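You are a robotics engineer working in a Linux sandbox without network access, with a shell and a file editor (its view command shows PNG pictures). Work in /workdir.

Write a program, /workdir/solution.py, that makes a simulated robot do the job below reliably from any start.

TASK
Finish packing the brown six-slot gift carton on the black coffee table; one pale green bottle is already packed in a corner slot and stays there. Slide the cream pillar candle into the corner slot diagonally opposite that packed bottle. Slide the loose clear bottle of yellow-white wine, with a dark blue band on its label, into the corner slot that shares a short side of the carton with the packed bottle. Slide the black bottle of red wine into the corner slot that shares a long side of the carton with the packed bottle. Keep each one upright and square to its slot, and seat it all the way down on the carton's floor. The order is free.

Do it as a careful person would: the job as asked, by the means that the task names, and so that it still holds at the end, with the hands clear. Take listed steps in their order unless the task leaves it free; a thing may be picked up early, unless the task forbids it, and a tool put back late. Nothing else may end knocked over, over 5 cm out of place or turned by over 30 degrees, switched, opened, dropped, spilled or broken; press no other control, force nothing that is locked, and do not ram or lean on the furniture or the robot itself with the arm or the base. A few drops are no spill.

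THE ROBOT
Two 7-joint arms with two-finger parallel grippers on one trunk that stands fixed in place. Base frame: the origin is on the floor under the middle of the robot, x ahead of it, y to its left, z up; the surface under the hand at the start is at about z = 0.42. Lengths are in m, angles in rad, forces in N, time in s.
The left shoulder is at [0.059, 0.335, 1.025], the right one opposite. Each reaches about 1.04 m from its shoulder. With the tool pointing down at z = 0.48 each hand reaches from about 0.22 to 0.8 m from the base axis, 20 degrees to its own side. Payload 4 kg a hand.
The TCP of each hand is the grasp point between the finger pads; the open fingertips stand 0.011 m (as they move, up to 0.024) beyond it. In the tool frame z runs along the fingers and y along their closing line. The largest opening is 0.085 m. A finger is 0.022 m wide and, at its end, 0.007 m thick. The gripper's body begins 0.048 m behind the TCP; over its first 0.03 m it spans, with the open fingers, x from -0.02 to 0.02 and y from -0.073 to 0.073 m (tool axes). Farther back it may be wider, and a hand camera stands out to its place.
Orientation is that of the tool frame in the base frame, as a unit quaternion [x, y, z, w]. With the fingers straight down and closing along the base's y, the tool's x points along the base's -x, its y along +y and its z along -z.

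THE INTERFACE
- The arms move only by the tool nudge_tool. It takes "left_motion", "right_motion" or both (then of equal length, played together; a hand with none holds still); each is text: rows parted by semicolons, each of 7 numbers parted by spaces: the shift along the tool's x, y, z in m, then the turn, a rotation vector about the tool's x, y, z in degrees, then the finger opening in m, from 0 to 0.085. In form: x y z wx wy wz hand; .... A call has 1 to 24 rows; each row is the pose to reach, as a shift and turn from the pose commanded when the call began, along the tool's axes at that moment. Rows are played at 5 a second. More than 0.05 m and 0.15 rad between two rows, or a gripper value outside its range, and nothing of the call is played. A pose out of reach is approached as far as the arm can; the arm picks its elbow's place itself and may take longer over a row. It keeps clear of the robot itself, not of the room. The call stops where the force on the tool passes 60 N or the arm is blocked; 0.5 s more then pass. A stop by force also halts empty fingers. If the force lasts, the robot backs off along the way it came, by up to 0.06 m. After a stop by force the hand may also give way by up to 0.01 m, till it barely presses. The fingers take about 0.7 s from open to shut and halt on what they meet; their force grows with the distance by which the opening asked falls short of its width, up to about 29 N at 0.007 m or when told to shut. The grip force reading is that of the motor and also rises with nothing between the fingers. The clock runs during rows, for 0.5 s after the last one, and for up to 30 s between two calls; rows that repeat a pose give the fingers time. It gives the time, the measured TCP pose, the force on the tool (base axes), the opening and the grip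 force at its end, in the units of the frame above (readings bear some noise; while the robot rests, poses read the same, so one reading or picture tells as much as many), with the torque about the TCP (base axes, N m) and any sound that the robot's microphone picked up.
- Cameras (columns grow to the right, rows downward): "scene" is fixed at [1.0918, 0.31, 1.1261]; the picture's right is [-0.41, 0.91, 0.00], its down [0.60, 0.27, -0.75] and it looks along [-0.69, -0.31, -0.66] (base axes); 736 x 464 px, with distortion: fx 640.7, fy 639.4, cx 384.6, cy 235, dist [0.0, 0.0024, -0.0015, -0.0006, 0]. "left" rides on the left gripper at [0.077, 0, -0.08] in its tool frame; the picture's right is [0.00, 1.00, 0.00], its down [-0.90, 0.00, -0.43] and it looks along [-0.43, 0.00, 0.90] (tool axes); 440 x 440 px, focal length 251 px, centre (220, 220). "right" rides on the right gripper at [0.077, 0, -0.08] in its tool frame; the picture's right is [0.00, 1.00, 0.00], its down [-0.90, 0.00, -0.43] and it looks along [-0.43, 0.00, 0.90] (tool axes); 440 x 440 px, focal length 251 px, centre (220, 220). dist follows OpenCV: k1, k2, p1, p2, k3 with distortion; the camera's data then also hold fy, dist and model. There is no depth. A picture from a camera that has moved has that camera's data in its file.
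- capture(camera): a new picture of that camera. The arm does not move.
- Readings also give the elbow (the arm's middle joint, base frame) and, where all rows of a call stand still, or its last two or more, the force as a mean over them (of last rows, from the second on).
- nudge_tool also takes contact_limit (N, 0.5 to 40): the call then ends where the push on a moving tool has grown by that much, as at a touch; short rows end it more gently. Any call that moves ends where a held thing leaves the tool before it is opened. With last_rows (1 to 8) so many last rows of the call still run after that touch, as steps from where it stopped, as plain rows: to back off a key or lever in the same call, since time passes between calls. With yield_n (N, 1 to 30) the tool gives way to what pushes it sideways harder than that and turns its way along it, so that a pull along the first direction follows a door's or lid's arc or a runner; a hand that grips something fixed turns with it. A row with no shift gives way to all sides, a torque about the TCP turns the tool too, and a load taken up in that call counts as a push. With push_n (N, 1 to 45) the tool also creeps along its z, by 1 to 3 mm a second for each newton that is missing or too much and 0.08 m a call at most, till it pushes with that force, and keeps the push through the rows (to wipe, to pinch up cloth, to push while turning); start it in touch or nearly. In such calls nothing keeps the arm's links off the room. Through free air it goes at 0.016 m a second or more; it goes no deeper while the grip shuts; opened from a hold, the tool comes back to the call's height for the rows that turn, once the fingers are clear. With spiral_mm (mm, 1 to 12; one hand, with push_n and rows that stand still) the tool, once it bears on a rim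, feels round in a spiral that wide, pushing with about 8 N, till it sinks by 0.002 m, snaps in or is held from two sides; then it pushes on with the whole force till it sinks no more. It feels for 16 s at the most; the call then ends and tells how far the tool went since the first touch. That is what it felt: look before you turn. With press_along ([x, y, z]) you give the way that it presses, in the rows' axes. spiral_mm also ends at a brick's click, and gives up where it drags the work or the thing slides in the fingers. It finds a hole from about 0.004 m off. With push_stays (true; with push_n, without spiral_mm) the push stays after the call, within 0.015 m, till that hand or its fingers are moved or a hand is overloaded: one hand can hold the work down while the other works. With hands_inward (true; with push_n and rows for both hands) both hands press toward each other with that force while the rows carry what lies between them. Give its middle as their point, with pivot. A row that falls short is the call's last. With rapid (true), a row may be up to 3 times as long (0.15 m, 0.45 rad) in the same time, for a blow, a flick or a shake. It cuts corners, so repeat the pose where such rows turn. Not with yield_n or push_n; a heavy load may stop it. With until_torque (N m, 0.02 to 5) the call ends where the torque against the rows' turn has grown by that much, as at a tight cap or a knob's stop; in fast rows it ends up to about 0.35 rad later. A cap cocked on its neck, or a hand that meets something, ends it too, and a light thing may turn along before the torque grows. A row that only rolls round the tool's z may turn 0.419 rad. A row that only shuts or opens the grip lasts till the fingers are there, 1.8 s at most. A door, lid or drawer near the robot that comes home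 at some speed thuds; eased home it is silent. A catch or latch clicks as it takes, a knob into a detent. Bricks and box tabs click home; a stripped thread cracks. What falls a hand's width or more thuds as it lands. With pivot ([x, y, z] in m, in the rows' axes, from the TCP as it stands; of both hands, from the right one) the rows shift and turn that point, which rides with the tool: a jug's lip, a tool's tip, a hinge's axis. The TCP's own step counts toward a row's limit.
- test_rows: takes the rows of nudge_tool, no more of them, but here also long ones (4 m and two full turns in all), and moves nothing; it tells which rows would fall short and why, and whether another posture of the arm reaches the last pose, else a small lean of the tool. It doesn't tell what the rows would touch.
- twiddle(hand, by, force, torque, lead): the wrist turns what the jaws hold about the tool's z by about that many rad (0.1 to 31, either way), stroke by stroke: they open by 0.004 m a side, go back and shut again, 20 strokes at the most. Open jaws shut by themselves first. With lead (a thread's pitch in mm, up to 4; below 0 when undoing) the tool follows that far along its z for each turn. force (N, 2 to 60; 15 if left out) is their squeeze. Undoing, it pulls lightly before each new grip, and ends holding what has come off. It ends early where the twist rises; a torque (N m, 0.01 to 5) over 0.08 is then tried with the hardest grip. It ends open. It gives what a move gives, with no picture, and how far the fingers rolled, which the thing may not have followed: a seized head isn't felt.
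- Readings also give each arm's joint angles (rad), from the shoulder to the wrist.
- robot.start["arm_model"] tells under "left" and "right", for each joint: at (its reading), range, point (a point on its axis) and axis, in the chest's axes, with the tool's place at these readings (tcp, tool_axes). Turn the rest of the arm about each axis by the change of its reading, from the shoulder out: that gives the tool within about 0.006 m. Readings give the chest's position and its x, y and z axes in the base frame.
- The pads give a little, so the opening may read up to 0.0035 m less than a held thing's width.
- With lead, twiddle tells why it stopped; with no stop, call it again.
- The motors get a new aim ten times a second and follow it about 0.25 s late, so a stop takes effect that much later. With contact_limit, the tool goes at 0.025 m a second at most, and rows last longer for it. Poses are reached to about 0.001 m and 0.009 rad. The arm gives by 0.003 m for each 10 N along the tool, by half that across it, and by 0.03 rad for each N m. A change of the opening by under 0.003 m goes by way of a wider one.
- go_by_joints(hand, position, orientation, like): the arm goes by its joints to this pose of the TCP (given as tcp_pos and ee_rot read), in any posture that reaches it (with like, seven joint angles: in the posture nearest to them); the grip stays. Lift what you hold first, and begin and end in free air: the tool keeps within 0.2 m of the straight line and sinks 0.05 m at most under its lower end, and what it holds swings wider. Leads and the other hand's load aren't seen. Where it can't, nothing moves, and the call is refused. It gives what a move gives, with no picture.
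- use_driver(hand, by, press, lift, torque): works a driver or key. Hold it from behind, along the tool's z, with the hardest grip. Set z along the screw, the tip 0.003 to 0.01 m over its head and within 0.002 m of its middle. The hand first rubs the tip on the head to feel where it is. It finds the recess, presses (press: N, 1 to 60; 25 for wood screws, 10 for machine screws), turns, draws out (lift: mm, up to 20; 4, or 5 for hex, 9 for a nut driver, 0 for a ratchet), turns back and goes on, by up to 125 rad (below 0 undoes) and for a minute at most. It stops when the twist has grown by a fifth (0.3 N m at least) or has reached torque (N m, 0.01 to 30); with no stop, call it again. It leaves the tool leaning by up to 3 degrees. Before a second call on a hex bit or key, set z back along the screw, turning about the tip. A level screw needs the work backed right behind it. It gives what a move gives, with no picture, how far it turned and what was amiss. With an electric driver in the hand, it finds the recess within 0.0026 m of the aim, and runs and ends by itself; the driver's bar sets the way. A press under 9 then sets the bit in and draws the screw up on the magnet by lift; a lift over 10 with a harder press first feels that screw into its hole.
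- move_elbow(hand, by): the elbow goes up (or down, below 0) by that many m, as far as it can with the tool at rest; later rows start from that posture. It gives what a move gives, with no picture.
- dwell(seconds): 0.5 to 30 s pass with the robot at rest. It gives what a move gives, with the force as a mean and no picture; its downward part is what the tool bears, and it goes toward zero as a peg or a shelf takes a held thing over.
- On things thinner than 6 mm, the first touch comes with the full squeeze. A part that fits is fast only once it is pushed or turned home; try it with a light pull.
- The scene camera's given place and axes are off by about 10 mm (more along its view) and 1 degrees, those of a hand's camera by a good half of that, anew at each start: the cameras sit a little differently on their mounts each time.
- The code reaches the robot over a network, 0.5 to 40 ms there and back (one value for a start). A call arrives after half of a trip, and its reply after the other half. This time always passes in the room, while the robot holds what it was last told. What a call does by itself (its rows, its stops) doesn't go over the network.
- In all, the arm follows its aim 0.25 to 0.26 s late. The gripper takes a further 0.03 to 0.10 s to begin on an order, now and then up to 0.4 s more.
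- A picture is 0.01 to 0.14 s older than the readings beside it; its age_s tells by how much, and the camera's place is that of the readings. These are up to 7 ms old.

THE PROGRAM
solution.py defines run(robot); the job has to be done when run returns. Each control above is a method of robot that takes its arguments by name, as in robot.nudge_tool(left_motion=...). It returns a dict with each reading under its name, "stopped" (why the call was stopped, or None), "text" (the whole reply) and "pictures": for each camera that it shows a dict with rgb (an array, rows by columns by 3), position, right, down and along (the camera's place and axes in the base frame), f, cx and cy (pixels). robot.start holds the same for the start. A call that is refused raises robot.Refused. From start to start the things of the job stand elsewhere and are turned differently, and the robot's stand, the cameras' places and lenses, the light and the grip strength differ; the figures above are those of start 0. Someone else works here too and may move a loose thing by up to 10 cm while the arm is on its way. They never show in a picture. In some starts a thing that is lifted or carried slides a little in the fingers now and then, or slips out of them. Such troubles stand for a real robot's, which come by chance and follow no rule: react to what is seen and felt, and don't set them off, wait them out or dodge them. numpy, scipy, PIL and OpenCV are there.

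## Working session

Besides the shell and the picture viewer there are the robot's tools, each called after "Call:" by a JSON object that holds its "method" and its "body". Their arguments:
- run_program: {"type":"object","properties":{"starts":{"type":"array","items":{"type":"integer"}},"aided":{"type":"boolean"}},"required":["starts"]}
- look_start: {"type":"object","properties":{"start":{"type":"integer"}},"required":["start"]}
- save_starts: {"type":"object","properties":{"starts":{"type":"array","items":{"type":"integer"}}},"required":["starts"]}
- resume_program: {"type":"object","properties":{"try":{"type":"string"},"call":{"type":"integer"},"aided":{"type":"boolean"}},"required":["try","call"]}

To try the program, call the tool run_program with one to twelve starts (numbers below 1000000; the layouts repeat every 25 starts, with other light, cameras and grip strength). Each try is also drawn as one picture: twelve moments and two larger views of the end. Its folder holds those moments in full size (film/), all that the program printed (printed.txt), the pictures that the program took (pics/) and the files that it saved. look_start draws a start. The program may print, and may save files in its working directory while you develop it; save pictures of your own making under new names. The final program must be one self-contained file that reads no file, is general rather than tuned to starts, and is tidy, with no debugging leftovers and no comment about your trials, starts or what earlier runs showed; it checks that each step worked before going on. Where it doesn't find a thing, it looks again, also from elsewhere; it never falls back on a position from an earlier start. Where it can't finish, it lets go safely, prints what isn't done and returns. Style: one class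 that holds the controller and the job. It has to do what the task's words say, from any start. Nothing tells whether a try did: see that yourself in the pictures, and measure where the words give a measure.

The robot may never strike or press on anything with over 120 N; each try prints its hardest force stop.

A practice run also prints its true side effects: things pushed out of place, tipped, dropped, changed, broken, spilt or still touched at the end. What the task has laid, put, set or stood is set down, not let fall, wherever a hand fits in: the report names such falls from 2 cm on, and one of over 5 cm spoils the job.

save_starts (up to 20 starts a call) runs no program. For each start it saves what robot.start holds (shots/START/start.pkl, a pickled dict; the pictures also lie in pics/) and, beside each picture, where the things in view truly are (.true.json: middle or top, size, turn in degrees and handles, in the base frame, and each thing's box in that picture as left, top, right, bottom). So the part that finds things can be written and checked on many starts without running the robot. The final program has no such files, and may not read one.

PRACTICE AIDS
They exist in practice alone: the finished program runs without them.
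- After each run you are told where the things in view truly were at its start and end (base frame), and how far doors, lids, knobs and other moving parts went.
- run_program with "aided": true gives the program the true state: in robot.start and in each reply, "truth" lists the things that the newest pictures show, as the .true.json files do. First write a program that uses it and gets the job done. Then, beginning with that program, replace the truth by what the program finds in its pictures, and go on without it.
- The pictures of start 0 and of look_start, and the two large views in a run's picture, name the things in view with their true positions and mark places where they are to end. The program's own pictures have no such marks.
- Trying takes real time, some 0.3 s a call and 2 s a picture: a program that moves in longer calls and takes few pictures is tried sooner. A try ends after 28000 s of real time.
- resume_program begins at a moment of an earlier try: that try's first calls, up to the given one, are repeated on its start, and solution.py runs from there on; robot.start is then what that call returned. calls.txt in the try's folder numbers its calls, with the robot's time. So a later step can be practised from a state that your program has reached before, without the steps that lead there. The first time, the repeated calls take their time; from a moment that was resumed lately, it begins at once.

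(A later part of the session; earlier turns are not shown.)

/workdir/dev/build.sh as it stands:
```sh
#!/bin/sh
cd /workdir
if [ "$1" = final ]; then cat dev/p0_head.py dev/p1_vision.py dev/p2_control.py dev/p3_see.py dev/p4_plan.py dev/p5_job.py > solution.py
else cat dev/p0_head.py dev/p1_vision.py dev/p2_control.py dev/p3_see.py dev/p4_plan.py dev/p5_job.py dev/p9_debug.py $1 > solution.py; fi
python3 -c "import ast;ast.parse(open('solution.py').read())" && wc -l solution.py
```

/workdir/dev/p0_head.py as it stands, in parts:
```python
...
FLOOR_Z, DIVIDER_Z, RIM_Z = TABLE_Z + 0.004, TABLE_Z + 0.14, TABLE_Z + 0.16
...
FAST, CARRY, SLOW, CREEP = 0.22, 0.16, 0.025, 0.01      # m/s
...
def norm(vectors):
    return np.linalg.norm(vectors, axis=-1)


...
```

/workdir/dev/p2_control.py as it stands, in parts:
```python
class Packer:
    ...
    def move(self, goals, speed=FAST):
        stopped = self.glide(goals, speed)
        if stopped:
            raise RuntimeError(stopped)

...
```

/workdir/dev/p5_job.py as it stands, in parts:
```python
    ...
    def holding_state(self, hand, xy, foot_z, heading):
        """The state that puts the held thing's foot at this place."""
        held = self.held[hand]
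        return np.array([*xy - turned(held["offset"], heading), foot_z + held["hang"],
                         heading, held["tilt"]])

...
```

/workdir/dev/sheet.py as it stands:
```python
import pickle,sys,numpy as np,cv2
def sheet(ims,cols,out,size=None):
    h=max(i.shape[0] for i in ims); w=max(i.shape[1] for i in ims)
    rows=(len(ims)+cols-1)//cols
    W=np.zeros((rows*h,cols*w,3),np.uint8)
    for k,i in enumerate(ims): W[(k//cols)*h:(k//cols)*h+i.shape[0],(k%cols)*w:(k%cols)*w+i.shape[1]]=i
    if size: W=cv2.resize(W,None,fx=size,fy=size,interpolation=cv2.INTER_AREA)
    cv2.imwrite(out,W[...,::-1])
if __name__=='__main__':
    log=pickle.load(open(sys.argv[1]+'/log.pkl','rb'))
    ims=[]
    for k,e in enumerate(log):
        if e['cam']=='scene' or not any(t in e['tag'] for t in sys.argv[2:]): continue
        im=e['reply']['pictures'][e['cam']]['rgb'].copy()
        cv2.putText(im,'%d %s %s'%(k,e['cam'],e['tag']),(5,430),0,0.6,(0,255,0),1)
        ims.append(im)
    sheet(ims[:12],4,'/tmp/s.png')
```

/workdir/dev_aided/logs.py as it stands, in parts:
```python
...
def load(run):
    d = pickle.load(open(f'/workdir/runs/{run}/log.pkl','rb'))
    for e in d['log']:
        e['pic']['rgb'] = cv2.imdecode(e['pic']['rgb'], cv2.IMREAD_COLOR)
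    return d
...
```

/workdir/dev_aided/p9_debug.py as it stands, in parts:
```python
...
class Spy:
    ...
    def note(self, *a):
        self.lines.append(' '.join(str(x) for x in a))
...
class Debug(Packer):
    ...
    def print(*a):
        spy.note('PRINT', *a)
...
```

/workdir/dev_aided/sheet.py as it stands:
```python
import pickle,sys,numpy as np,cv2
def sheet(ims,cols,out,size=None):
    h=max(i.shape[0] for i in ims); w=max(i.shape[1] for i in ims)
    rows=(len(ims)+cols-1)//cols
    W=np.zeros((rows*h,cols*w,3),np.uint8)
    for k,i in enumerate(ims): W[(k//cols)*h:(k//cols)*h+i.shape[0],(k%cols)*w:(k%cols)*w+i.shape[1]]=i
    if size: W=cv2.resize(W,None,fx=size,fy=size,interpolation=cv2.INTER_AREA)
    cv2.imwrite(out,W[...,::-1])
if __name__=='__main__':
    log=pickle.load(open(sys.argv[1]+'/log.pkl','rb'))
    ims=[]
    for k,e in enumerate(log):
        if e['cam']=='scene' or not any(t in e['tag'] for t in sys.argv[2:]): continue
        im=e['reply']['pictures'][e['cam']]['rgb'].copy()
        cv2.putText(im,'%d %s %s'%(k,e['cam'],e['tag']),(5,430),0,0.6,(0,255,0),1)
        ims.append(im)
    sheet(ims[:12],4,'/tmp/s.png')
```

Call:
{"method": "run_program", "body": {"starts": [0,1,4,7,8,11,13,14,26,36,31,34], "aided": true}}

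```text
start 0: the program ran to its end; ended at 435 s after 255 calls; force stops 0; side effects: none; picture: runs/011_start0/film.png
truly, at the start (base frame, m): pillar candle middle [0.453, 0.287, 0.507], turned 28.0 degrees; white wine bottle middle [0.717, 0.246, 0.568], turned -154.0 degrees; red wine bottle middle [0.318, 0.066, 0.565], turned -54.0 degrees; white wine bottle middle [0.579, -0.156, 0.572], turned 90.0 degrees; party carton middle [0.627, -0.06, 0.5], turned 90.0 degrees; guest book middle [0.747, -0.375, 0.437], turned 90.0 degrees
truly, at the end (base frame, m): pillar candle middle [0.674, 0.036, 0.511], turned -10.0 degrees; white wine bottle middle [0.675, -0.157, 0.572], turned -158.0 degrees; red wine bottle middle [0.58, 0.036, 0.569], turned -41.0 degrees
candle left tilt 10 | red left tilt 0 | Trouble: the red wine bottle has slid by 21 mm. | red left tilt 10 | white left tilt 20 | white right tilt 10 | The pillar candle stands in its slot. | The white wine bottle stands in its slot. | The red wine bottle stands in its slot.

start 1: the program ran to its end; ended at 577 s after 342 calls; force stops 0; side effects: none; picture: runs/011_start1/film.png
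truly, at the start (base frame, m): pillar candle middle [0.421, -0.049, 0.507], turned 175.0 degrees; party carton third slot top [0.664, -0.064, 0.424], turned 90.0 degrees; white wine bottle middle [0.686, 0.204, 0.568], turned 90.0 degrees; red wine bottle middle [0.464, 0.177, 0.565], turned -50.0 degrees; white wine bottle middle [0.568, -0.256, 0.572], turned 90.0 degrees; party carton middle [0.616, -0.16, 0.5], turned 90.0 degrees; guest book middle [0.736, -0.475, 0.437], turned 90.0 degrees
truly, at the end (base frame, m): pillar candle middle [0.664, -0.065, 0.511], turned -180.0 degrees; white wine bottle middle [0.665, -0.254, 0.572], turned 41.0 degrees; red wine bottle middle [0.571, -0.067, 0.569], turned -122.0 degrees
candle right tilt 10 | red right tilt 20 | Trouble: the red wine bottle has slid by 40 mm. | red left tilt 20 | Trouble: the red wine bottle has slid by 23 mm. | red right tilt 30 | white left tilt 20 | Trouble: the white wine bottle has slid by 36 mm. | white left tilt 10 | white right tilt 10 | The pillar candle stands in its slot. | The white wine bottle stands in its slot. | The red wine bottle stands in its slot.

start 4: the program ran to its end; ended at 516 s after 299 calls; force stops 0; side effects: none; picture: runs/011_start4/film.png
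truly, at the start (base frame, m): pillar candle middle [0.674, 0.12, 0.507], turned 95.0 degrees; white wine bottle middle [0.782, 0.113, 0.568], turned -145.0 degrees; red wine bottle middle [0.386, 0.159, 0.565], turned 2.0 degrees; white wine bottle middle [0.542, -0.208, 0.572], turned 90.0 degrees; party carton middle [0.59, -0.112, 0.5], turned 90.0 degrees; guest book middle [0.71, -0.427, 0.437], turned 90.0 degrees
truly, at the end (base frame, m): pillar candle middle [0.639, -0.015, 0.511], turned 99.0 degrees; white wine bottle middle [0.639, -0.207, 0.572], turned -25.0 degrees; red wine bottle middle [0.543, -0.017, 0.569], turned -21.0 degrees
white left tilt 50 | Trouble: the white wine bottle has slid by 47 mm. | white left tilt 40 | Trouble: the white wine bottle is not in the fingers. | white left tilt 60 | candle left tilt 10 | white right tilt 0 | red right tilt 0 | The pillar candle stands in its slot. | The white wine bottle stands in its slot. | The red wine bottle stands in its slot.

start 7: the program ran to its end; ended at 307 s after 174 calls; force stops 0; side effects: none; picture: runs/011_start7/film.png
truly, at the start (base frame, m): pillar candle middle [0.584, 0.227, 0.507], turned -173.0 degrees; white wine bottle middle [0.738, 0.26, 0.568], turned 154.0 degrees; party carton first slot top [0.588, -0.086, 0.424], turned 90.0 degrees; red wine bottle middle [0.327, 0.22, 0.565], turned -180.0 degrees; white wine bottle middle [0.492, -0.086, 0.572], turned 90.0 degrees; party carton middle [0.54, 0.01, 0.5], turned 90.0 degrees; guest book middle [0.66, -0.305, 0.437], turned 90.0 degrees
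truly, at the end (base frame, m): pillar candle middle [0.587, 0.106, 0.511], turned -146.0 degrees; white wine bottle middle [0.589, -0.086, 0.572], turned 132.0 degrees; red wine bottle middle [0.493, 0.106, 0.569], turned 176.0 degrees
candle left tilt 0 | white left tilt 30 | red left tilt -10 | The pillar candle stands in its slot. | The white wine bottle stands in its slot. | The red wine bottle stands in its slot.

start 8: the program ran to its end; ended at 353 s after 207 calls; force stops 0; side effects: none; picture: runs/011_start8/film.png
truly, at the start (base frame, m): pillar candle middle [0.417, 0.001, 0.507], turned -101.0 degrees; white wine bottle middle [0.688, 0.175, 0.568], turned -61.0 degrees; red wine bottle middle [0.422, 0.186, 0.565], turned 22.0 degrees; white wine bottle middle [0.542, -0.19, 0.572], turned 90.0 degrees; party carton middle [0.59, -0.094, 0.5], turned 90.0 degrees; guest book middle [0.71, -0.409, 0.437], turned 90.0 degrees
truly, at the end (base frame, m): pillar candle middle [0.639, 0.0, 0.511], turned -72.0 degrees; white wine bottle middle [0.639, -0.19, 0.572], turned -158.0 degrees; red wine bottle middle [0.544, 0.002, 0.569], turned 16.0 degrees
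candle right tilt 10 | red left tilt 0 | white left tilt 20 | white right tilt 10 | The pillar candle stands in its slot. | The white wine bottle stands in its slot. | The red wine bottle stands in its slot.

start 11: the program ran to its end; ended at 386 s after 213 calls; force stops 0; side effects: none; picture: runs/011_start11/film.png
truly, at the start (base frame, m): pillar candle middle [0.567, 0.1, 0.507], turned 160.0 degrees; white wine bottle middle [0.862, -0.135, 0.568], turned 95.0 degrees; red wine bottle middle [0.685, 0.13, 0.565], turned 4.0 degrees; white wine bottle middle [0.592, -0.31, 0.572], turned 90.0 degrees; party carton middle [0.64, -0.214, 0.5], turned 90.0 degrees
truly, at the end (base frame, m): pillar candle middle [0.688, -0.118, 0.511], turned 145.0 degrees; white wine bottle middle [0.687, -0.31, 0.572], turned 134.0 degrees; red wine bottle middle [0.595, -0.12, 0.569], turned 12.0 degrees
candle right tilt 10 | white right tilt 50 | white right tilt 20 | red left tilt 40 | The pillar candle stands in its slot. | The white wine bottle stands in its slot. | The red wine bottle stands in its slot.

start 13: the program ran to its end; ended at 447 s after 263 calls; force stops 0; side effects: none; picture: runs/011_start13/film.png
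truly, at the start (base frame, m): pillar candle middle [0.609, 0.323, 0.507], turned 46.0 degrees; white wine bottle middle [0.719, 0.177, 0.568], turned 110.0 degrees; red wine bottle middle [0.354, 0.146, 0.565], turned -80.0 degrees; white wine bottle middle [0.492, -0.123, 0.572], turned 90.0 degrees; party carton middle [0.54, -0.027, 0.5], turned 90.0 degrees; guest book middle [0.66, -0.342, 0.437], turned 90.0 degrees
truly, at the end (base frame, m): pillar candle middle [0.588, 0.069, 0.511], turned 1.0 degrees; white wine bottle middle [0.589, -0.124, 0.572], turned 83.0 degrees; red wine bottle middle [0.493, 0.068, 0.569], turned -102.0 degrees
candle left tilt 0 | Trouble: stopped in row 8 (left hand): the held thing left the t | candle left tilt -10 | white left tilt 40 | red left tilt 0 | Trouble: the red wine bottle has slid by 38 mm. | red right tilt 0 | The pillar candle stands in its slot. | The white wine bottle stands in its slot. | The red wine bottle stands in its slot.

start 14: the program ran to its end; ended at 361 s after 216 calls; force stops 0; side effects: none; picture: runs/011_start14/film.png
truly, at the start (base frame, m): pillar candle middle [0.573, 0.085, 0.507], turned -76.0 degrees; white wine bottle middle [0.729, 0.203, 0.568], turned -167.0 degrees; red wine bottle middle [0.378, -0.098, 0.565], turned -85.0 degrees; white wine bottle middle [0.542, -0.306, 0.572], turned 90.0 degrees; party carton middle [0.59, -0.21, 0.5], turned 90.0 degrees
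truly, at the end (base frame, m): pillar candle middle [0.637, -0.115, 0.511], turned -72.0 degrees; white wine bottle middle [0.638, -0.305, 0.572], turned 74.0 degrees; red wine bottle middle [0.542, -0.114, 0.569], turned -99.0 degrees
candle right tilt 10 | white left tilt 30 | white right tilt 10 | red right tilt 0 | The pillar candle stands in its slot. | The white wine bottle stands in its slot. | The red wine bottle stands in its slot.

start 26: the program ran to its end; ended at 497 s after 286 calls; force stops 0; side effects: none; picture: runs/011_start26/film.png
truly, at the start (base frame, m): pillar candle middle [0.421, -0.049, 0.507], turned 175.0 degrees; white wine bottle middle [0.686, 0.204, 0.568], turned 90.0 degrees; red wine bottle middle [0.464, 0.177, 0.565], turned -50.0 degrees; white wine bottle middle [0.568, -0.256, 0.572], turned 90.0 degrees; party carton middle [0.616, -0.16, 0.5], turned 90.0 degrees; guest book middle [0.736, -0.475, 0.437], turned 90.0 degrees
truly, at the end (base frame, m): pillar candle middle [0.665, -0.065, 0.511], turned -90.0 degrees; white wine bottle middle [0.665, -0.255, 0.572], turned -4.0 degrees; red wine bottle middle [0.568, -0.066, 0.569], turned -43.0 degrees
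candle right tilt 10 | Trouble: stopped in row 8 (right hand): the held thing left the  | candle right tilt 0 | Trouble: stopped in row 8 (right hand): the held thing left the  | candle right tilt -10 | red right tilt 20 | white left tilt 20 | white right tilt 10 | The pillar candle stands in its slot. | The white wine bottle stands in its slot. | The red wine bottle stands in its slot.

start 36: the program ran to its end; ended at 386 s after 217 calls; force stops 0; side effects: none; picture: runs/011_start36/film.png
truly, at the start (base frame, m): pillar candle middle [0.567, 0.1, 0.507], turned 160.0 degrees; white wine bottle middle [0.862, -0.135, 0.568], turned 95.0 degrees; red wine bottle middle [0.685, 0.13, 0.565], turned 4.0 degrees; white wine bottle middle [0.592, -0.31, 0.572], turned 90.0 degrees; party carton middle [0.64, -0.214, 0.5], turned 90.0 degrees
truly, at the end (base frame, m): pillar candle middle [0.689, -0.119, 0.511], turned 144.0 degrees; white wine bottle middle [0.688, -0.308, 0.572], turned 61.0 degrees; red wine bottle middle [0.594, -0.118, 0.569], turned 14.0 degrees
candle right tilt 10 | white right tilt 50 | white right tilt 20 | red left tilt 40 | The pillar candle stands in its slot. | The white wine bottle stands in its slot. | The red wine bottle stands in its slot.

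start 31: the program ran to its end; ended at 307 s after 175 calls; force stops 0; side effects: none; picture: runs/011_start31/film.png
truly, at the start (base frame, m): pillar candle middle [0.459, 0.249, 0.507], turned -21.0 degrees; white wine bottle middle [0.702, 0.169, 0.568], turned -86.0 degrees; red wine bottle middle [0.373, 0.095, 0.565], turned 108.0 degrees; white wine bottle middle [0.492, -0.118, 0.572], turned 90.0 degrees; party carton middle [0.54, -0.022, 0.5], turned 90.0 degrees; guest book middle [0.66, -0.337, 0.437], turned 90.0 degrees
truly, at the end (base frame, m): pillar candle middle [0.587, 0.076, 0.511], turned -54.0 degrees; white wine bottle middle [0.59, -0.117, 0.572], turned -71.0 degrees; red wine bottle middle [0.493, 0.076, 0.569], turned 116.0 degrees
white left tilt 40 | candle left tilt 0 | red left tilt 0 | The pillar candle stands in its slot. | The white wine bottle stands in its slot. | The red wine bottle stands in its slot.

start 34: the program ran to its end; ended at 371 s after 210 calls; force stops 0; side effects: none; picture: runs/011_start34/film.png
truly, at the start (base frame, m): pillar candle middle [0.376, 0.095, 0.507], turned -88.0 degrees; white wine bottle middle [0.726, 0.23, 0.568], turned 131.0 degrees; red wine bottle middle [0.518, 0.249, 0.565], turned -172.0 degrees; white wine bottle middle [0.541, -0.137, 0.572], turned 94.0 degrees; party carton middle [0.59, -0.039, 0.5], turned 90.0 degrees; guest book middle [0.71, -0.354, 0.437], turned 90.0 degrees
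truly, at the end (base frame, m): pillar candle middle [0.637, 0.058, 0.511], turned -92.0 degrees; white wine bottle middle [0.637, -0.134, 0.572], turned 31.0 degrees; red wine bottle middle [0.544, 0.054, 0.569], turned 163.0 degrees
candle left tilt 0 | white left tilt 30 | white right tilt 10 | red left tilt 0 | The pillar candle stands in its slot. | The white wine bottle stands in its slot. | The red wine bottle stands in its slot.
```

```bash
cd /workdir && cat dev/slides.py; python3 dev/slides.py 011 2>&1 | cut -c1-200
```

```text
import re,glob,sys
for f in sorted(sum([glob.glob('/workdir/runs/%s*/trace.txt'%a) for a in sys.argv[1:]],[])):
    L=open(f).read().split('\n'); out=[]
    for i,l in enumerate(L):
        if l.startswith('LEG'): out.append('\n   '+' '.join(l.split()[1:5])+':'); last=None
        m=re.search(r'tilt (\d+) foot \S+ slid (-?\d+)',l)
        if m:
            s=int(m.group(2)); tag=L[i-1].split()[3].split('<')[0]
            if last is None or abs(s-last)>1: out.append('%s %d(t%s)'%(tag,s,m.group(1))); last=s
        if 'set_fingers<pick' in l: out.append('gap'+re.search(r' g (\S+)',l).group(1))
    print(f.split('/')[-2],' '.join(out))
011_start0 
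   candle left tilt 10: gap0.0758 rise 0(t0) 
   red left tilt 0: gap0.0304 rise 22(t0) 
   red left tilt 10: gap0.0304 rise 0(t0) rise 6(t0) feel 9(t0) set_fingers 7(t0) 
   white left tilt 20: gap0.0293 rise 0(t0) 
   white right tilt 10: gap0.0296 rise 0(t0) feel 6(t0)
011_start1 
   candle right tilt 10: gap0.0753 rise 4(t0) rise 9(t0) enter_slot 13(t0) feel 15(t1) 
   red right tilt 20: gap0.0306 rise 43(t1) set_fingers 40(t0) 
   red left tilt 20: gap0.0308 rise 26(t1) 
   red right tilt 30: gap0.0306 rise 1(t1) rise 5(t1) 
   white left tilt 20: gap0.03 rise 37(t0) 
   white left tilt 10: gap0.0293 rise 0(t0) 
   white right tilt 10: gap0.0291 rise 0(t0) bring_over 6(t0) set_fingers 4(t0)
011_start11 
   candle right tilt 10: gap0.0748 rise 1(t0) 
   white right tilt 50: gap0.0292 rise 0(t0) 
   white right tilt 20: gap0.0296 rise 0(t0) set_fingers -2(t0) 
   red left tilt 40: gap0.0304 rise 0(t0) set_fingers -2(t0)
011_start13 
   candle left tilt 0: gap0.0752 rise 51(t0) 
   candle left tilt -10: gap0.0749 rise 0(t0) rise 3(t0) 
   white left tilt 40: gap0.0296 rise 3(t0) set_fingers 1(t0) 
   red left tilt 0: gap0.0311 rise 43(t0) 
   red right tilt 0: gap0.0306 rise -1(t0) rise 3(t0)
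011_start14 
   candle right tilt 10: gap0.0749 rise -1(t0) rise 7(t0) 
   white left tilt 30: gap0.0296 rise -1(t0) feel 4(t0) feel 9(t0) 
   white right tilt 10: gap0.0297 rise 0(t0) bring_over 5(t0) set_fingers 3(t0) 
   red right tilt 0: gap0.0302 rise 1(t0) bring_over 8(t0) enter_slot 11(t0) feel 16(t0)
011_start26 
   candle right tilt 10: gap0.0749 rise 50(t0) 
   candle right tilt 0: gap0.0745 rise 52(t0) set_fingers 50(t0) 
   candle right tilt -10: gap0.0748 rise -1(t0) wrench 1(t0) feel 4(t0) feel 10(t0) 
   red right tilt 20: gap0.0305 rise 1(t0) set_fingers -1(t0) 
   white left tilt 20: gap0.0294 rise 0(t0) bring_over 5(t0) 
   white right tilt 10: gap0.0295 rise 0(t0) bring_over 5(t1) feel 9(t0) set_fingers 7(t0)
011_start31 
   white left tilt 40: gap0.0295 rise 0(t0) set_fingers -2(t0) 
   candle left tilt 0: gap0.0748 rise 1(t0) enter_slot 8(t0) 
   red left tilt 0: gap0.0304 rise 0(t0) feel 3(t0)
011_start34 
   candle left tilt 0: gap0.0755 rise 0(t0) rise 2(t0) 
   white left tilt 30: gap0.0297 rise 0(t0) feel 4(t0) 
   white right tilt 10: gap0.0295 rise 0(t0) rise 4(t0) set_fingers 1(t0) 
   red left tilt 0: gap0.0308 rise 0(t0) rise 6(t0) bring_over 10(t1)
011_start36 
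   candle right tilt 10: gap0.0747 rise 0(t0) enter_slot 4(t0) feel 10(t0) 
   white right tilt 50: gap0.0292 rise 0(t0) bring_over 3(t0) stand 6(t1) feel 9(t1) 
   white right tilt 20: gap0.03 rise 0(t0) set_fingers -2(t0) 
   red left tilt 40: gap0.0304 rise 0(t0) rise 3(t0) set_fingers 1(t0)
011_start4 
   white left tilt 50: gap0.0292 rise 31(t1) set_fingers 27(t0) 
   white left tilt 40: gap0.0292 rise 54(t0) set_fingers 50(t0) 
   white left tilt 60: gap0.0293 rise 1(t0) rise 3(t0) bring_over 8(t0) feel 14(t1) 
   candle left tilt 10: gap0.0756 rise 0(t0) 
   white right tilt 0: gap0.0296 rise 0(t0) feel 4(t0) 
   red right tilt 0: gap0.0306 rise 0(t0)
011_start7 
   candle left tilt 0: gap0.0753 rise 0(t0) 
   white left tilt 30: gap0.0298 rise 0(t0) set_fingers -2(t0) 
   red left tilt -10: gap0.031 rise 0(t0)
011_start8 
   candle right tilt 10: gap0.0753 rise 0(t0) bring_over 5(t1) feel 10(t0) 
   red left tilt 0: gap0.0309 rise 0(t0) wrench 7(t0) rise 13(t0) bring_over 23(t2) enter_slot 21(t1) feel 25(t1) 
   white left tilt 20: gap0.0295 rise 1(t0) bring_over 3(t1) 
   white right tilt 10: gap0.0294 rise 0(t0)
```

```bash
cd /workdir && grep -n -B14 -A16 "PRINT Trouble" runs/011_start4/trace.txt | sed -e 's/ q \[[^]]*\]//' | cut -c1-210
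```

```text
40-54 capture left pick<attempt<attempt
41-55 test every row is in reach
42-56 t103.5 L pick<attempt [0.7814, 0.1156, 0.7617] h-17 t50.0 r0.2 F [0.2, -0.8, 0.0] T [0.01, 0.0, 0.03] g 0.085 
43-57 t106.1 L ease_shoulder<pick<attempt [0.7812, 0.1155, 0.7621] h-17 t50.0 r0.0 F [0.1, -0.5, 0.8] T [-0.02, 0.02, -0.02] g 0.085 
44-59 capture left pick<attempt<attempt
45-60 t110.8 L feel<pick<attempt [0.7812, 0.1134, 0.6871] h-17 t50.1 r0.0 F [0.5, 0.2, -0.8] T [0.01, 0.01, 0.01] g 0.085 
46-61 t112.2 L set_fingers<pick<attempt [0.7805, 0.1135, 0.6871] h-17 t50.1 r-0.0 F [-0.34, -0.5, 0.31] T [0.02, 0.02, -0.03] g 0.0292 
47-62 t115.1 L rise<pick<attempt [0.7811, 0.1131, 0.7381] h-17 t50.1 r0.0 F [-0.2, 0.1, -11.4] T [-0.06, -0.05, -0.03] g 0.0292 
48-        true [0.775, 0.115, 0.589] tilt 1 foot 0.44 slid 31
49-63 t116.2 L wrench<bears<check_lifted [0.7806, 0.1133, 0.7376] h-17 t50.0 r0.0 F [0.08, 0.0, -12.17] T [-0.02, -0.08, -0.01] g 0.0292 
50-        true [0.775, 0.116, 0.588] tilt 1 foot 0.44 slid 30
51-64 t117.2 L check_lifted<pick<attempt [0.7806, 0.1133, 0.7376] h-17 t50.0 r0.0 F [0.01, -0.21, -12.1] T [-0.01, -0.09, 0.02] g 0.0292 
52-        true [0.775, 0.116, 0.588] tilt 1 foot 0.44 slid 30
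53-65 capture left check_lifted<pick<attempt
54:PRINT Trouble: the white wine bottle has slid by 47 mm.
55-66 t118.2 L wrench<bears<put_back [0.7806, 0.1133, 0.7376] h-17 t50.0 r0.0 F [0.08, 0.14, -11.82] T [-0.04, -0.1, 0.01] g 0.0292 
56-        true [0.775, 0.116, 0.588] tilt 1 foot 0.44 slid 30
57-67 t120.2 L feel<lower<set_down [0.7814, 0.1141, 0.7174] h-17 t49.8 r-0.3 F [1.3, 0.3, -9.1] T [-0.05, -0.14, 0.0] g 0.0292 stopped in row 7 (left hand): the force on the tool changed by as much
58-        true [0.775, 0.118, 0.568] tilt 1 foot 0.42 slid 30
59-68 t121.1 L lower<set_down<stand [0.7815, 0.1136, 0.7175] h-17 t49.7 r-0.4 F [0.1, 1.1, -5.8] T [0.07, -0.03, -0.02] g 0.0292 
60-        true [0.775, 0.117, 0.568] tilt 1 foot 0.42 slid 30
61-69 t122.1 L wrench<bears<lower [0.7814, 0.1137, 0.7175] h-17 t49.8 r-0.3 F [0.67, 1.82, -3.82] T [0.36, -0.07, -0.03] g 0.0292 
62-        true [0.775, 0.117, 0.568] tilt 1 foot 0.42 slid 30
63-70 t125.2 L set_fingers<let_go<set_down [0.7799, 0.115, 0.7145] h-17 t49.8 r-0.2 F [0.17, 0.04, -0.8] T [0.02, -0.01, -0.02] g 0.0851 
64-        true [0.776, 0.119, 0.568] tilt 0 foot 0.42 slid 27
65-71 t127.4 L rise<let_go<set_down [0.7781, 0.1153, 0.7705] h-17 t50.2 r0.1 F [-0.4, -0.1, -0.2] T [0.02, 0.0, -0.02] g 0.0851 
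66-72 t129.1 L rise<let_go<set_down [0.7773, 0.1162, 0.8576] h-17 t50.2 r0.2 F [0.2, -1.0, -0.9] T [0.01, -0.01, -0.01] g 0.0851 
67-73 t132.5 L straighten<park<make_way [0.633, 0.1613, 0.9179] h-17 t0.1 r0.5 F [-0.7, 0.4, -0.3] T [0.0, 0.0, -0.02] g 0.0851 
68-74 t135.8 L park<make_way<tour [0.4194, 0.5803, 0.9784] h-0 t0.3 r-0.0 F [-0.2, 0.6, -0.3] T [0.02, -0.01, 0.05] g 0.0851 
69-75 t138.9 R tour<survey<attempt [0.4783, -0.1687, 1.0998] h0 t0.2 r0.0 F [0.4, -0.2, 0.0] T [0.0, -0.01, 0.03] g 0.0854 
70-77 capture right tour<survey<attempt
--
84-97 t166.5 L tour<survey<attempt [0.3996, -0.0296, 1.0991] h-0 t5.7 r-0.1 F [0.2, 0.2, -0.2] T [-0.02, 0.01, 0.0] g 0.0851 
85-99 capture left tour<survey<attempt
86-LEG white left tilt 40 pick -17 place 79 cost 6.82 from [0.774 0.12 ] spot [0.467 0.091] {'red': [0.387, 0.156], 'white': [0.774, 0.12], 'candle': [0.675, 0.12]} [ 0.5907 -0.1114  1.5718]
87-100 t179.6 L travel<pick<attempt [0.635, 0.1627, 0.9208] h-17 t0.1 r-0.1 F [-0.8, 1.2, 1.3] T [0.01, 0.0, 0.0] g 0.0851 
88-101 t181.9 L travel<pick<attempt [0.7744, 0.1197, 0.9196] h-17 t40.0 r0.2 F [0.0, -0.7, -0.5] T [0.01, 0.01, 0.0] g 0.0851 
89-103 capture left pick<attempt<attempt
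90-104 test every row is in reach
91-105 t185.1 L pick<attempt [0.7759, 0.1179, 0.7624] h-17 t40.1 r-0.1 F [-0.4, -1.2, 1.1] T [0.01, 0.01, 0.02] g 0.0851 
92-106 t186.6 L ease_shoulder<pick<attempt [0.7757, 0.1189, 0.7615] h-17 t40.1 r-0.1 F [-0.1, -0.3, 0.0] T [-0.01, 0.0, -0.02] g 0.0851 
93-108 capture left pick<attempt<attempt
94-109 t191.2 L feel<pick<attempt [0.7754, 0.119, 0.6866] h-17 t40.1 r-0.1 F [-0.2, -0.1, 0.3] T [-0.02, 0.0, -0.01] g 0.0851 
95-110 t192.5 L set_fingers<pick<attempt [0.7753, 0.1188, 0.6868] h-17 t40.1 r-0.1 F [-0.3, -0.03, 0.24] T [0.01, -0.03, 0.02] g 0.0292 
96-111 t194.6 L rise<pick<attempt [0.7773, 0.1187, 0.7413] h-17 t40.5 r-0.1 F [0.7, -0.3, 2.4] T [-0.01, -0.04, 0.04] g 0.0 
97-        true [0.771, 0.119, 0.568] tilt 0 foot 0.42 slid 54
98:PRINT Trouble: the white wine bottle is not in the fingers.
99-112 t195.9 L set_fingers<let_go<put_back [0.7762, 0.1189, 0.7369] h-17 t40.2 r0.1 F [0.41, 0.4, 1.26] T [0.04, 0.0, -0.01] g 0.0849 
100-        true [0.771, 0.119, 0.568] tilt 0 foot 0.42 slid 50
101-113 t198.0 L rise<let_go<put_back [0.7753, 0.1189, 0.7954] h-17 t40.2 r0.1 F [-0.4, 0.7, 1.2] T [0.0, -0.02, 0.03] g 0.0854 
102-114 t199.6 L rise<let_go<put_back [0.775, 0.1192, 0.8599] h-17 t40.3 r0.0 F [0.4, 0.1, 0.1] T [0.02, -0.03, 0.01] g 0.0848 
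103-115 t201.9 L straighten<park<make_way [0.634, 0.1625, 0.9193] h-17 t-0.1 r0.1 F [-0.4, -0.2, -0.5] T [0.04, -0.04, 0.01] g 0.0848 
104-116 t205.2 L park<make_way<tour [0.4204, 0.5803, 0.9803] h-0 t-0.1 r0.0 F [-0.8, -0.5, 0.2] T [-0.02, -0.03, 0.0] g 0.0848 
105-117 t208.5 R tour<survey<attempt [0.4797, -0.169, 1.0999] h-0 t0.0 r0.2 F [-0.7, 0.8, -0.3] T [0.0, 0.04, -0.02] g 0.0854 
106-119 capture right tour<survey<attempt
107-120 t211.8 R tour<survey<attempt [0.6996, -0.2006, 1.0998] h0 t21.6 r-0.1 F [0.0, 0.0, -1.7] T [0.03, 0.01, 0.0] g 0.0854 
108-122 capture right tour<survey<attempt
109-123 t215.0 R tour<survey<attempt [0.5995, -0.009, 1.0991] h0 t21.7 r0.0 F [-0.5, 0.1, -0.3] T [0.08, -0.06, 0.02] g 0.0854 
110-125 capture right tour<survey<attempt
111-126 t218.1 R tour<survey<attempt [0.4, 0.0292, 1.1006] h0 t6.0 r0.0 F [0.4, -0.7, -0.6] T [-0.01, 0.01, -0.01] g 0.0854 
112-128 capture right tour<survey<attempt
113-129 t223.3 R park<make_way<tour [0.4195, -0.5809, 0.9788] h-0 t0.2 r-0.2 F [0.2, 0.7, 0.7] T [0.02, 0.0, 0.01] g 0.0854 
114-130 t226.4 L tour<survey<attempt [0.4805, 0.1698, 1.1005] h-0 t-0.2 r-0.2 F [1.1, -0.9, 0.5] T [-0.01, 0.0, -0.04] g 0.0848 
```

```bash
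cd /workdir && cat dev/logs.py && cat > dev/moved.py <<'EOF'
import pickle,glob,sys,numpy as np
for d in sorted(sum([glob.glob('/workdir/runs/%s*'%a) for a in sys.argv[1:]],[])):
    try: D=pickle.load(open(d+'/log.pkl','rb'))
    except Exception as e: continue
    last={}
    out=[]
    seq=[(0,'start',D['start'].get('truth'),{})]+[(e['n'],e['tag'],e['truth'],e['held']) for e in D['log']]
    for n,tag,tr,held in seq:
        for t in tr or []:
            if t['name'] not in('pillar candle','white wine bottle','red wine bottle','party carton','guest book'): continue
            c=np.array(t['centre']); key=t['name']
            if key=='white wine bottle' and abs(c[2]-0.572)<0.0015: continue
            if t.get('foot_top_z',[0.42])[0]>0.422: last.pop(key,None); continue
            if any(held.values()): last.pop(key,None) if key.split()[0] in [h['name'] for h in held.values() if h] or key=='pillar candle' else None
            if key in last and np.linalg.norm(c-last[key])>0.004: out.append('%s %s %s %s->%s'%(n,tag.split('<')[0],key,last[key][:2],c[:2]))
            last[key]=c
    print(d.split('/')[-1],out)
EOF
python3 dev/moved.py 007 008 009 010 011
```

```text
import pickle, numpy as np, cv2, glob, sys
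sys.path.insert(0,'/workdir/dev')
from sheet import sheet
def load(run):
    d = pickle.load(open(f'/workdir/runs/{run}/log.pkl','rb'))
    for e in d['log']:
        e['pic']['rgb'] = cv2.imdecode(e['pic']['rgb'], cv2.IMREAD_COLOR)
    return d
def label(e):
    im = e['pic']['rgb'].copy()
    cv2.putText(im, '%d %s %s' % (e['n'], e['cam'], e['tag'][:22]), (5, im.shape[0]-8), 0, 0.5, (0,255,0), 1)
    return im
if __name__ == '__main__':
    d = load(sys.argv[1])
    sel = [e for e in d['log'] if e['cam'] != 'scene' and any(t in e['tag'] for t in sys.argv[2:])]
    sheet([label(e) for e in sel][:12], 4, '/tmp/s.png')
    for e in d['log']: print(e['n'], e['cam'], e['tag'])
007_start11 ['75 pinpoint white wine bottle [ 0.862 -0.135]->[0.578 0.04 ]']
007_start13 []
007_start4 ['98 pinpoint white wine bottle [0.782 0.113]->[0.433 0.118]']
008_start0 ['105 pinpoint white wine bottle [0.717 0.246]->[0.43  0.112]']
008_start1 ['116 pinpoint white wine bottle [0.686 0.204]->[0.509 0.093]']
008_start3 ['106 pinpoint white wine bottle [0.746 0.288]->[0.46  0.192]']
008_start5 ['81 pinpoint white wine bottle [0.746 0.256]->[0.552 0.064]']
008_start6 []
008_start7 []
009_start10 ['107 pinpoint white wine bottle [0.585 0.185]->[0.371 0.102]']
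009_start12 ['78 pinpoint white wine bottle [0.661 0.178]->[0.459 0.094]']
009_start14 ['97 pinpoint white wine bottle [0.732 0.203]->[0.55  0.037]']
009_start25 ['78 pinpoint white wine bottle [0.717 0.246]->[0.439 0.143]']
009_start26 []
009_start36 ['86 pinpoint white wine bottle [ 0.862 -0.135]->[0.575 0.039]']
009_start8 ['107 pinpoint white wine bottle [0.688 0.175]->[0.452 0.148]']
009_start9 ['79 pinpoint white wine bottle [0.726 0.23 ]->[0.397 0.093]']
010_start3 ['165 tour white wine bottle [0.447 0.184]->[0.447 0.179]']
010_start5 []
011_start0 []
011_start1 []
011_start11 []
011_start13 []
011_start14 []
011_start26 ['108 tour pillar candle [ 0.42  -0.051]->[ 0.424 -0.049]']
011_start31 []
011_start34 []
011_start36 []
011_start4 ['119 tour white wine bottle [0.776 0.119]->[0.771 0.119]']
011_start7 []
011_start8 []
```

```bash
cd /workdir && cat > dev/fault1.py <<'EOF'

_Debug = Debug
class Debug(_Debug):
    rounds = 0; legs = 0; inserts = 0
    def find_things(self, views):
        ok = super().find_things(views)
        self.rounds += 1
        self.robot.note('PRINT round', self.rounds, ok, sorted(self.done), sorted(self.loose))
        return ok and self.rounds not in (2, 3)
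    def pick(self, leg):
        self.legs += 1
        self.rng = getattr(self, 'rng', None) or np.random.default_rng(int(abs(self.carton[1]) * 1e6))
        if self.legs == 1:
            a = self.rng.uniform(0, 6.28)
            self.loose[leg['name']] = self.loose[leg['name']] + 0.06 * np.array([np.cos(a), np.sin(a)])
        return super().pick(leg)
    def enter_slot(self, hand, xy, heading):
        self.inserts += 1
        if self.inserts == 2:
            self.move({hand: self.holding_state(hand, xy, RIM_Z + 0.045, heading)}, CARRY)
            raise RuntimeError('injected')
        a = self.rng.uniform(0, 6.28)
        off = 0.013 * np.array([np.cos(a), np.sin(a)])
        out = super().enter_slot(hand, xy + off, heading)
        self.robot.note('PRINT off', np.round(off * 1000), np.round((out - xy) * 1000))
        return out
EOF
dev/build.sh dev/fault1.py
```

```text
1027 solution.py
```

Call:
{"method": "run_program", "body": {"starts": [6,10,12,32], "aided": true}}

```text
start 6: the program ran to its end; ended at 571 s after 345 calls; force stops 0; side effects: none; picture: runs/012_start6/film.png
truly, at the start (base frame, m): pillar candle middle [0.459, 0.249, 0.507], turned -21.0 degrees; white wine bottle middle [0.702, 0.169, 0.568], turned -86.0 degrees; party carton first slot top [0.588, -0.118, 0.424], turned 90.0 degrees; red wine bottle middle [0.373, 0.095, 0.565], turned 108.0 degrees; white wine bottle middle [0.492, -0.118, 0.572], turned 90.0 degrees; party carton middle [0.54, -0.022, 0.5], turned 90.0 degrees; guest book middle [0.66, -0.337, 0.437], turned 90.0 degrees
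truly, at the end (base frame, m): pillar candle middle [0.596, 0.084, 0.511], turned -54.0 degrees; white wine bottle middle [0.597, -0.124, 0.572], turned -132.0 degrees; red wine bottle middle [0.497, 0.082, 0.569], turned 115.0 degrees
round 1 True [] ['candle', 'red', 'white'] | white left tilt 30 | Trouble: the white wine bottle is not seen where it should stand | round 2 True [] ['candle', 'red', 'white'] | round 3 True [] ['candle', 'red', 'white'] | round 4 True [] ['candle', 'red', 'white'] | white left tilt 40 | off [11. -6.] [ 8. -5.] | candle left tilt 0 | Trouble: injected. | round 5 True ['white'] ['candle', 'red'] | candle left tilt -10 | off [ 7. 11.] [7. 7.] | red left tilt 0 | off [10.  9.] [2. 6.] | round 6 True ['candle', 'red', 'white'] [] | The pillar candle stands in its slot. | The white wine bottle stands in its slot. | The red wine bottle stands in its slot.

start 10: the program ran to its end; ended at 615 s after 378 calls; force stops 0; side effects: none; picture: runs/012_start10/film.png
truly, at the start (base frame, m): pillar candle middle [0.352, -0.043, 0.507], turned -109.0 degrees; white wine bottle middle [0.585, 0.185, 0.568], turned 69.0 degrees; red wine bottle middle [0.341, 0.124, 0.565], turned 52.0 degrees; white wine bottle middle [0.492, -0.207, 0.572], turned 90.0 degrees; party carton middle [0.54, -0.111, 0.5], turned 90.0 degrees; guest book middle [0.66, -0.426, 0.437], turned 90.0 degrees
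truly, at the end (base frame, m): pillar candle middle [0.593, -0.018, 0.511], turned -109.0 degrees; white wine bottle middle [0.582, -0.198, 0.572], turned 7.0 degrees; red wine bottle middle [0.497, -0.014, 0.569], turned 49.0 degrees
round 1 True [] ['candle', 'red', 'white'] | candle left tilt 0 | Trouble: the pillar candle is not seen where it should stand. | round 2 True [] ['candle', 'red', 'white'] | round 3 True [] ['candle', 'red', 'white'] | round 4 True [] ['candle', 'red', 'white'] | candle right tilt 0 | off [12. -5.] [ 4. -5.] | red right tilt 0 | Trouble: injected. | round 5 True ['candle'] ['red', 'white'] | red left tilt 0 | off [10.  9.] [2. 2.] | white left tilt 0 | white right tilt 0 | off [-8. 10.] [-8. 10.] | round 6 True ['candle', 'red', 'white'] [] | The pillar candle stands in its slot. | The white wine bottle stands in its slot. | The red wine bottle stands in its slot.

start 12: the program ran to its end; ended at 607 s after 365 calls; force stops 0; side effects: none; picture: runs/012_start12/film.png
truly, at the start (base frame, m): pillar candle middle [0.52, 0.202, 0.507], turned -164.0 degrees; white wine bottle middle [0.661, 0.178, 0.568], turned 140.0 degrees; party carton first slot top [0.538, -0.256, 0.424], turned 90.0 degrees; red wine bottle middle [0.319, 0.103, 0.565], turned -122.0 degrees; white wine bottle middle [0.442, -0.256, 0.572], turned 90.0 degrees; party carton middle [0.49, -0.16, 0.5], turned 90.0 degrees; guest book middle [0.61, -0.475, 0.437], turned 90.0 degrees
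truly, at the end (base frame, m): pillar candle middle [0.548, -0.068, 0.511], turned 166.0 degrees; white wine bottle middle [0.533, -0.249, 0.572], turned 87.0 degrees; red wine bottle middle [0.436, -0.062, 0.569], turned -146.0 degrees
round 1 True [] ['candle', 'red', 'white'] | candle left tilt 0 | Trouble: the pillar candle is not seen where it should stand. | round 2 True [] ['candle', 'red', 'white'] | round 3 True [] ['candle', 'red', 'white'] | round 4 True [] ['candle', 'red', 'white'] | candle left tilt 10 | off [10. -9.] [11. -5.] | white left tilt 10 | white right tilt 0 | Trouble: injected. | round 5 True ['candle'] ['red', 'white'] | white right tilt 10 | off [-12.   5.] [-12.   5.] | red right tilt 0 | off [-13.   1.] [-6.  1.] | round 6 True ['candle', 'red', 'white'] [] | The pillar candle stands in its slot. | The white wine bottle stands in its slot. | The red wine bottle stands in its slot.

start 32: the program ran to its end; ended at 580 s after 344 calls; force stops 0; side effects: none; picture: runs/012_start32/film.png
truly, at the start (base frame, m): pillar candle middle [0.584, 0.227, 0.507], turned -173.0 degrees; white wine bottle middle [0.738, 0.26, 0.568], turned 154.0 degrees; party carton first slot top [0.588, -0.086, 0.424], turned 90.0 degrees; red wine bottle middle [0.327, 0.22, 0.565], turned -180.0 degrees; white wine bottle middle [0.492, -0.086, 0.572], turned 90.0 degrees; party carton middle [0.54, 0.01, 0.5], turned 90.0 degrees; guest book middle [0.66, -0.305, 0.437], turned 90.0 degrees
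truly, at the end (base frame, m): pillar candle middle [0.593, 0.101, 0.511], turned -146.0 degrees; white wine bottle middle [0.597, -0.095, 0.572], turned 134.0 degrees; red wine bottle middle [0.499, 0.112, 0.569], turned 176.0 degrees
round 1 True [] ['candle', 'red', 'white'] | candle left tilt 0 | Trouble: the pillar candle is not seen where it should stand. | round 2 True [] ['candle', 'red', 'white'] | round 3 True [] ['candle', 'red', 'white'] | round 4 True [] ['candle', 'red', 'white'] | candle left tilt 10 | off [12. -4.] [ 5. -5.] | white left tilt 30 | Trouble: injected. | round 5 True ['candle'] ['red', 'white'] | white left tilt 30 | off [  7. -11.] [  7. -11.] | red left tilt -10 | off [12.  6.] [4. 8.] | round 6 True ['candle', 'red', 'white'] [] | The pillar candle stands in its slot. | The white wine bottle stands in its slot. | The red wine bottle stands in its slot.
```

```bash
cd /workdir && cat dev/off.py dev/plantest.py; cat /tmp/t12.py 2>/dev/null | head -60
```

```text
import sys, glob, time, pickle, os
sys.path.insert(0,'/workdir/dev')
from logs import load, sheet, label
exec(open('/workdir/dev/p0_head.py').read())
if 'PITCH' not in globals(): PITCH=0.096; CARD=0.003; WORK_AREA=(np.array([0.6,0.0]),np.array([0.42,0.54]))
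exec(''.join(open('/workdir/dev/%s.py'%f).read() for f in ('p1_vision','p2_control','p3_see','p4_plan','p5_job')))
np.set_printoptions(precision=2, suppress=True, linewidth=200)
RUNS=[p.split('/')[-2] for p in sorted(glob.glob('/workdir/runs/00[89]*/log.pkl'))]
def views_of(d):
    mount={h:np.zeros(6) for h in SIDE}
    V=[]
    for e in d['log']:
        if e['cam']=='scene': continue
        rd=e['reading']; h=e['cam']; R=Rotation.from_quat(rd[h+'_ee_rot']).as_matrix()
        V.append(dict(e['pic'],hand=e['cam'],mount=mount[e['cam']],e=e,holding=e['held'][h] is not None,position=rd[h+'_tcp_pos']+R@[0.077,0,-0.08]))
    return V,mount
def true_carton(d):
    for T in [d['start']['truth']]+[e['truth'] for e in d['log']]:
        for t in T:
            if t['name']=='party carton': return np.array([*t['centre'][:2],np.radians(t['yaw'])])
def prepared(run):
    """views with calibrated mounts and the true feet of all things"""
    d=load(run); V,mount=views_of(d); T=true_carton(d); f='/tmp/cal_%s.pkl'%run
    if not os.path.exists(f):
        c,r=fit_carton(V[:12],T,mounts=mount); pickle.dump((c,mount),open(f,'wb'))
    c,m=pickle.load(open(f,'rb'))
    for h in m: mount[h][:]=m[h]
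    S={'packed':np.array([T[0]-0.048,T[1]-0.096,0.424])}
    def upd(tr):
        for t in tr or []:
            k={'pillar candle':'candle','red wine bottle':'red','white wine bottle':'white'}.get(t['name'])
            if k=='white' and norm(np.array(t['centre'][:2])-S['packed'][:2])<0.02: k='packed'
            if k: S[k]=np.array([*t['centre'][:2],t['foot_top_z'][0]])
    upd(d['start']['truth'])
    for e in d['log']:
        if 'calibrate' in e['tag']: upd(e['truth'])
    for e in d['log']:
        upd(e['truth']); e['feet']=dict(S)
    return d,V,c,T
import sys; sys.path.insert(0,'/workdir')
import solution as S, pickle, json, numpy as np, time
for s in [0,1,3,4,5,6,7,8,9,10,11,12,13,14]:
    class R: start=pickle.load(open(f'/workdir/shots/{s}/start.pkl','rb'))
    R.start['truth']=json.load(open(f'/workdir/shots/{s}/pics/000_scene.true.json'))['things']
    p=S.Packer(R); p.T={}; p.truth(R.start); p.follow_carton([]); p.survey([])
    out=[]; t=time.time()
    while p.loose:
        leg=p.next_leg([n for n in S.MASS if n in p.loose])
        if leg is None: out.append('NONE'); break
        out.append('%s %s t%.0f c%.1f %s'%(leg['name'],leg['hand'][0],np.degrees(leg['tilt']),leg['cost'],'' if leg['spot'] is None else np.round(leg['spot'],2)))
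        if leg['spot'] is None: del p.loose[leg['name']]
        else: p.loose[leg['name']]=leg['spot']
    print(s,'%.1fs'%(time.time()-t),' | '.join(out))
exec(open('/workdir/dev/off.py').read())
import types
for run in RUNS:
    d,V,c,T=prepared(run)
    st=dict(d['start'],pictures={h:dict(position=np.zeros(3)) for h in SIDE})
    P=Packer(types.SimpleNamespace(start=st)); P.carton=c
    ok=P.find_things(V[:3]+V[6:9]); F=V[11]['e']['feet']
    out=[]
    for v in V[12:]:
        e=v['e']; name=e['leg']['name']; P.reading=e['reading']; P.held=e['held']; P.carton=c
        P.loose={n:f[:2] for n,f in e['feet'].items() if n!='packed' and f[2]<0.422}
        P.done={n for n,f in e['feet'].items() if n!='packed' and 0.422<f[2]<0.43}
        if e['tag'].startswith(('unch','insert')):
            try: P.check_surroundings(v,e['feet'][name][:2])
            except RuntimeError as x: out.append('ODD %d %s'%(e['n'],P.doubted[-1]))
        if e['tag'] in('insert','pinpoint'):
            M,_,A=carton_edges(c); n=np.bincount(A[in_sight(v,M,P.feet())],minlength=2)
            c2,sh=fit_carton([v],c,P.feet()); s0=P.slot(name); P.carton=c2
            out.append('%s%d/%d %.2f %.1f'%(e['tag'][0],*n,sh,norm(P.slot(name)-s0)*1000))
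    print(run,ok,' | '.join(out))
```

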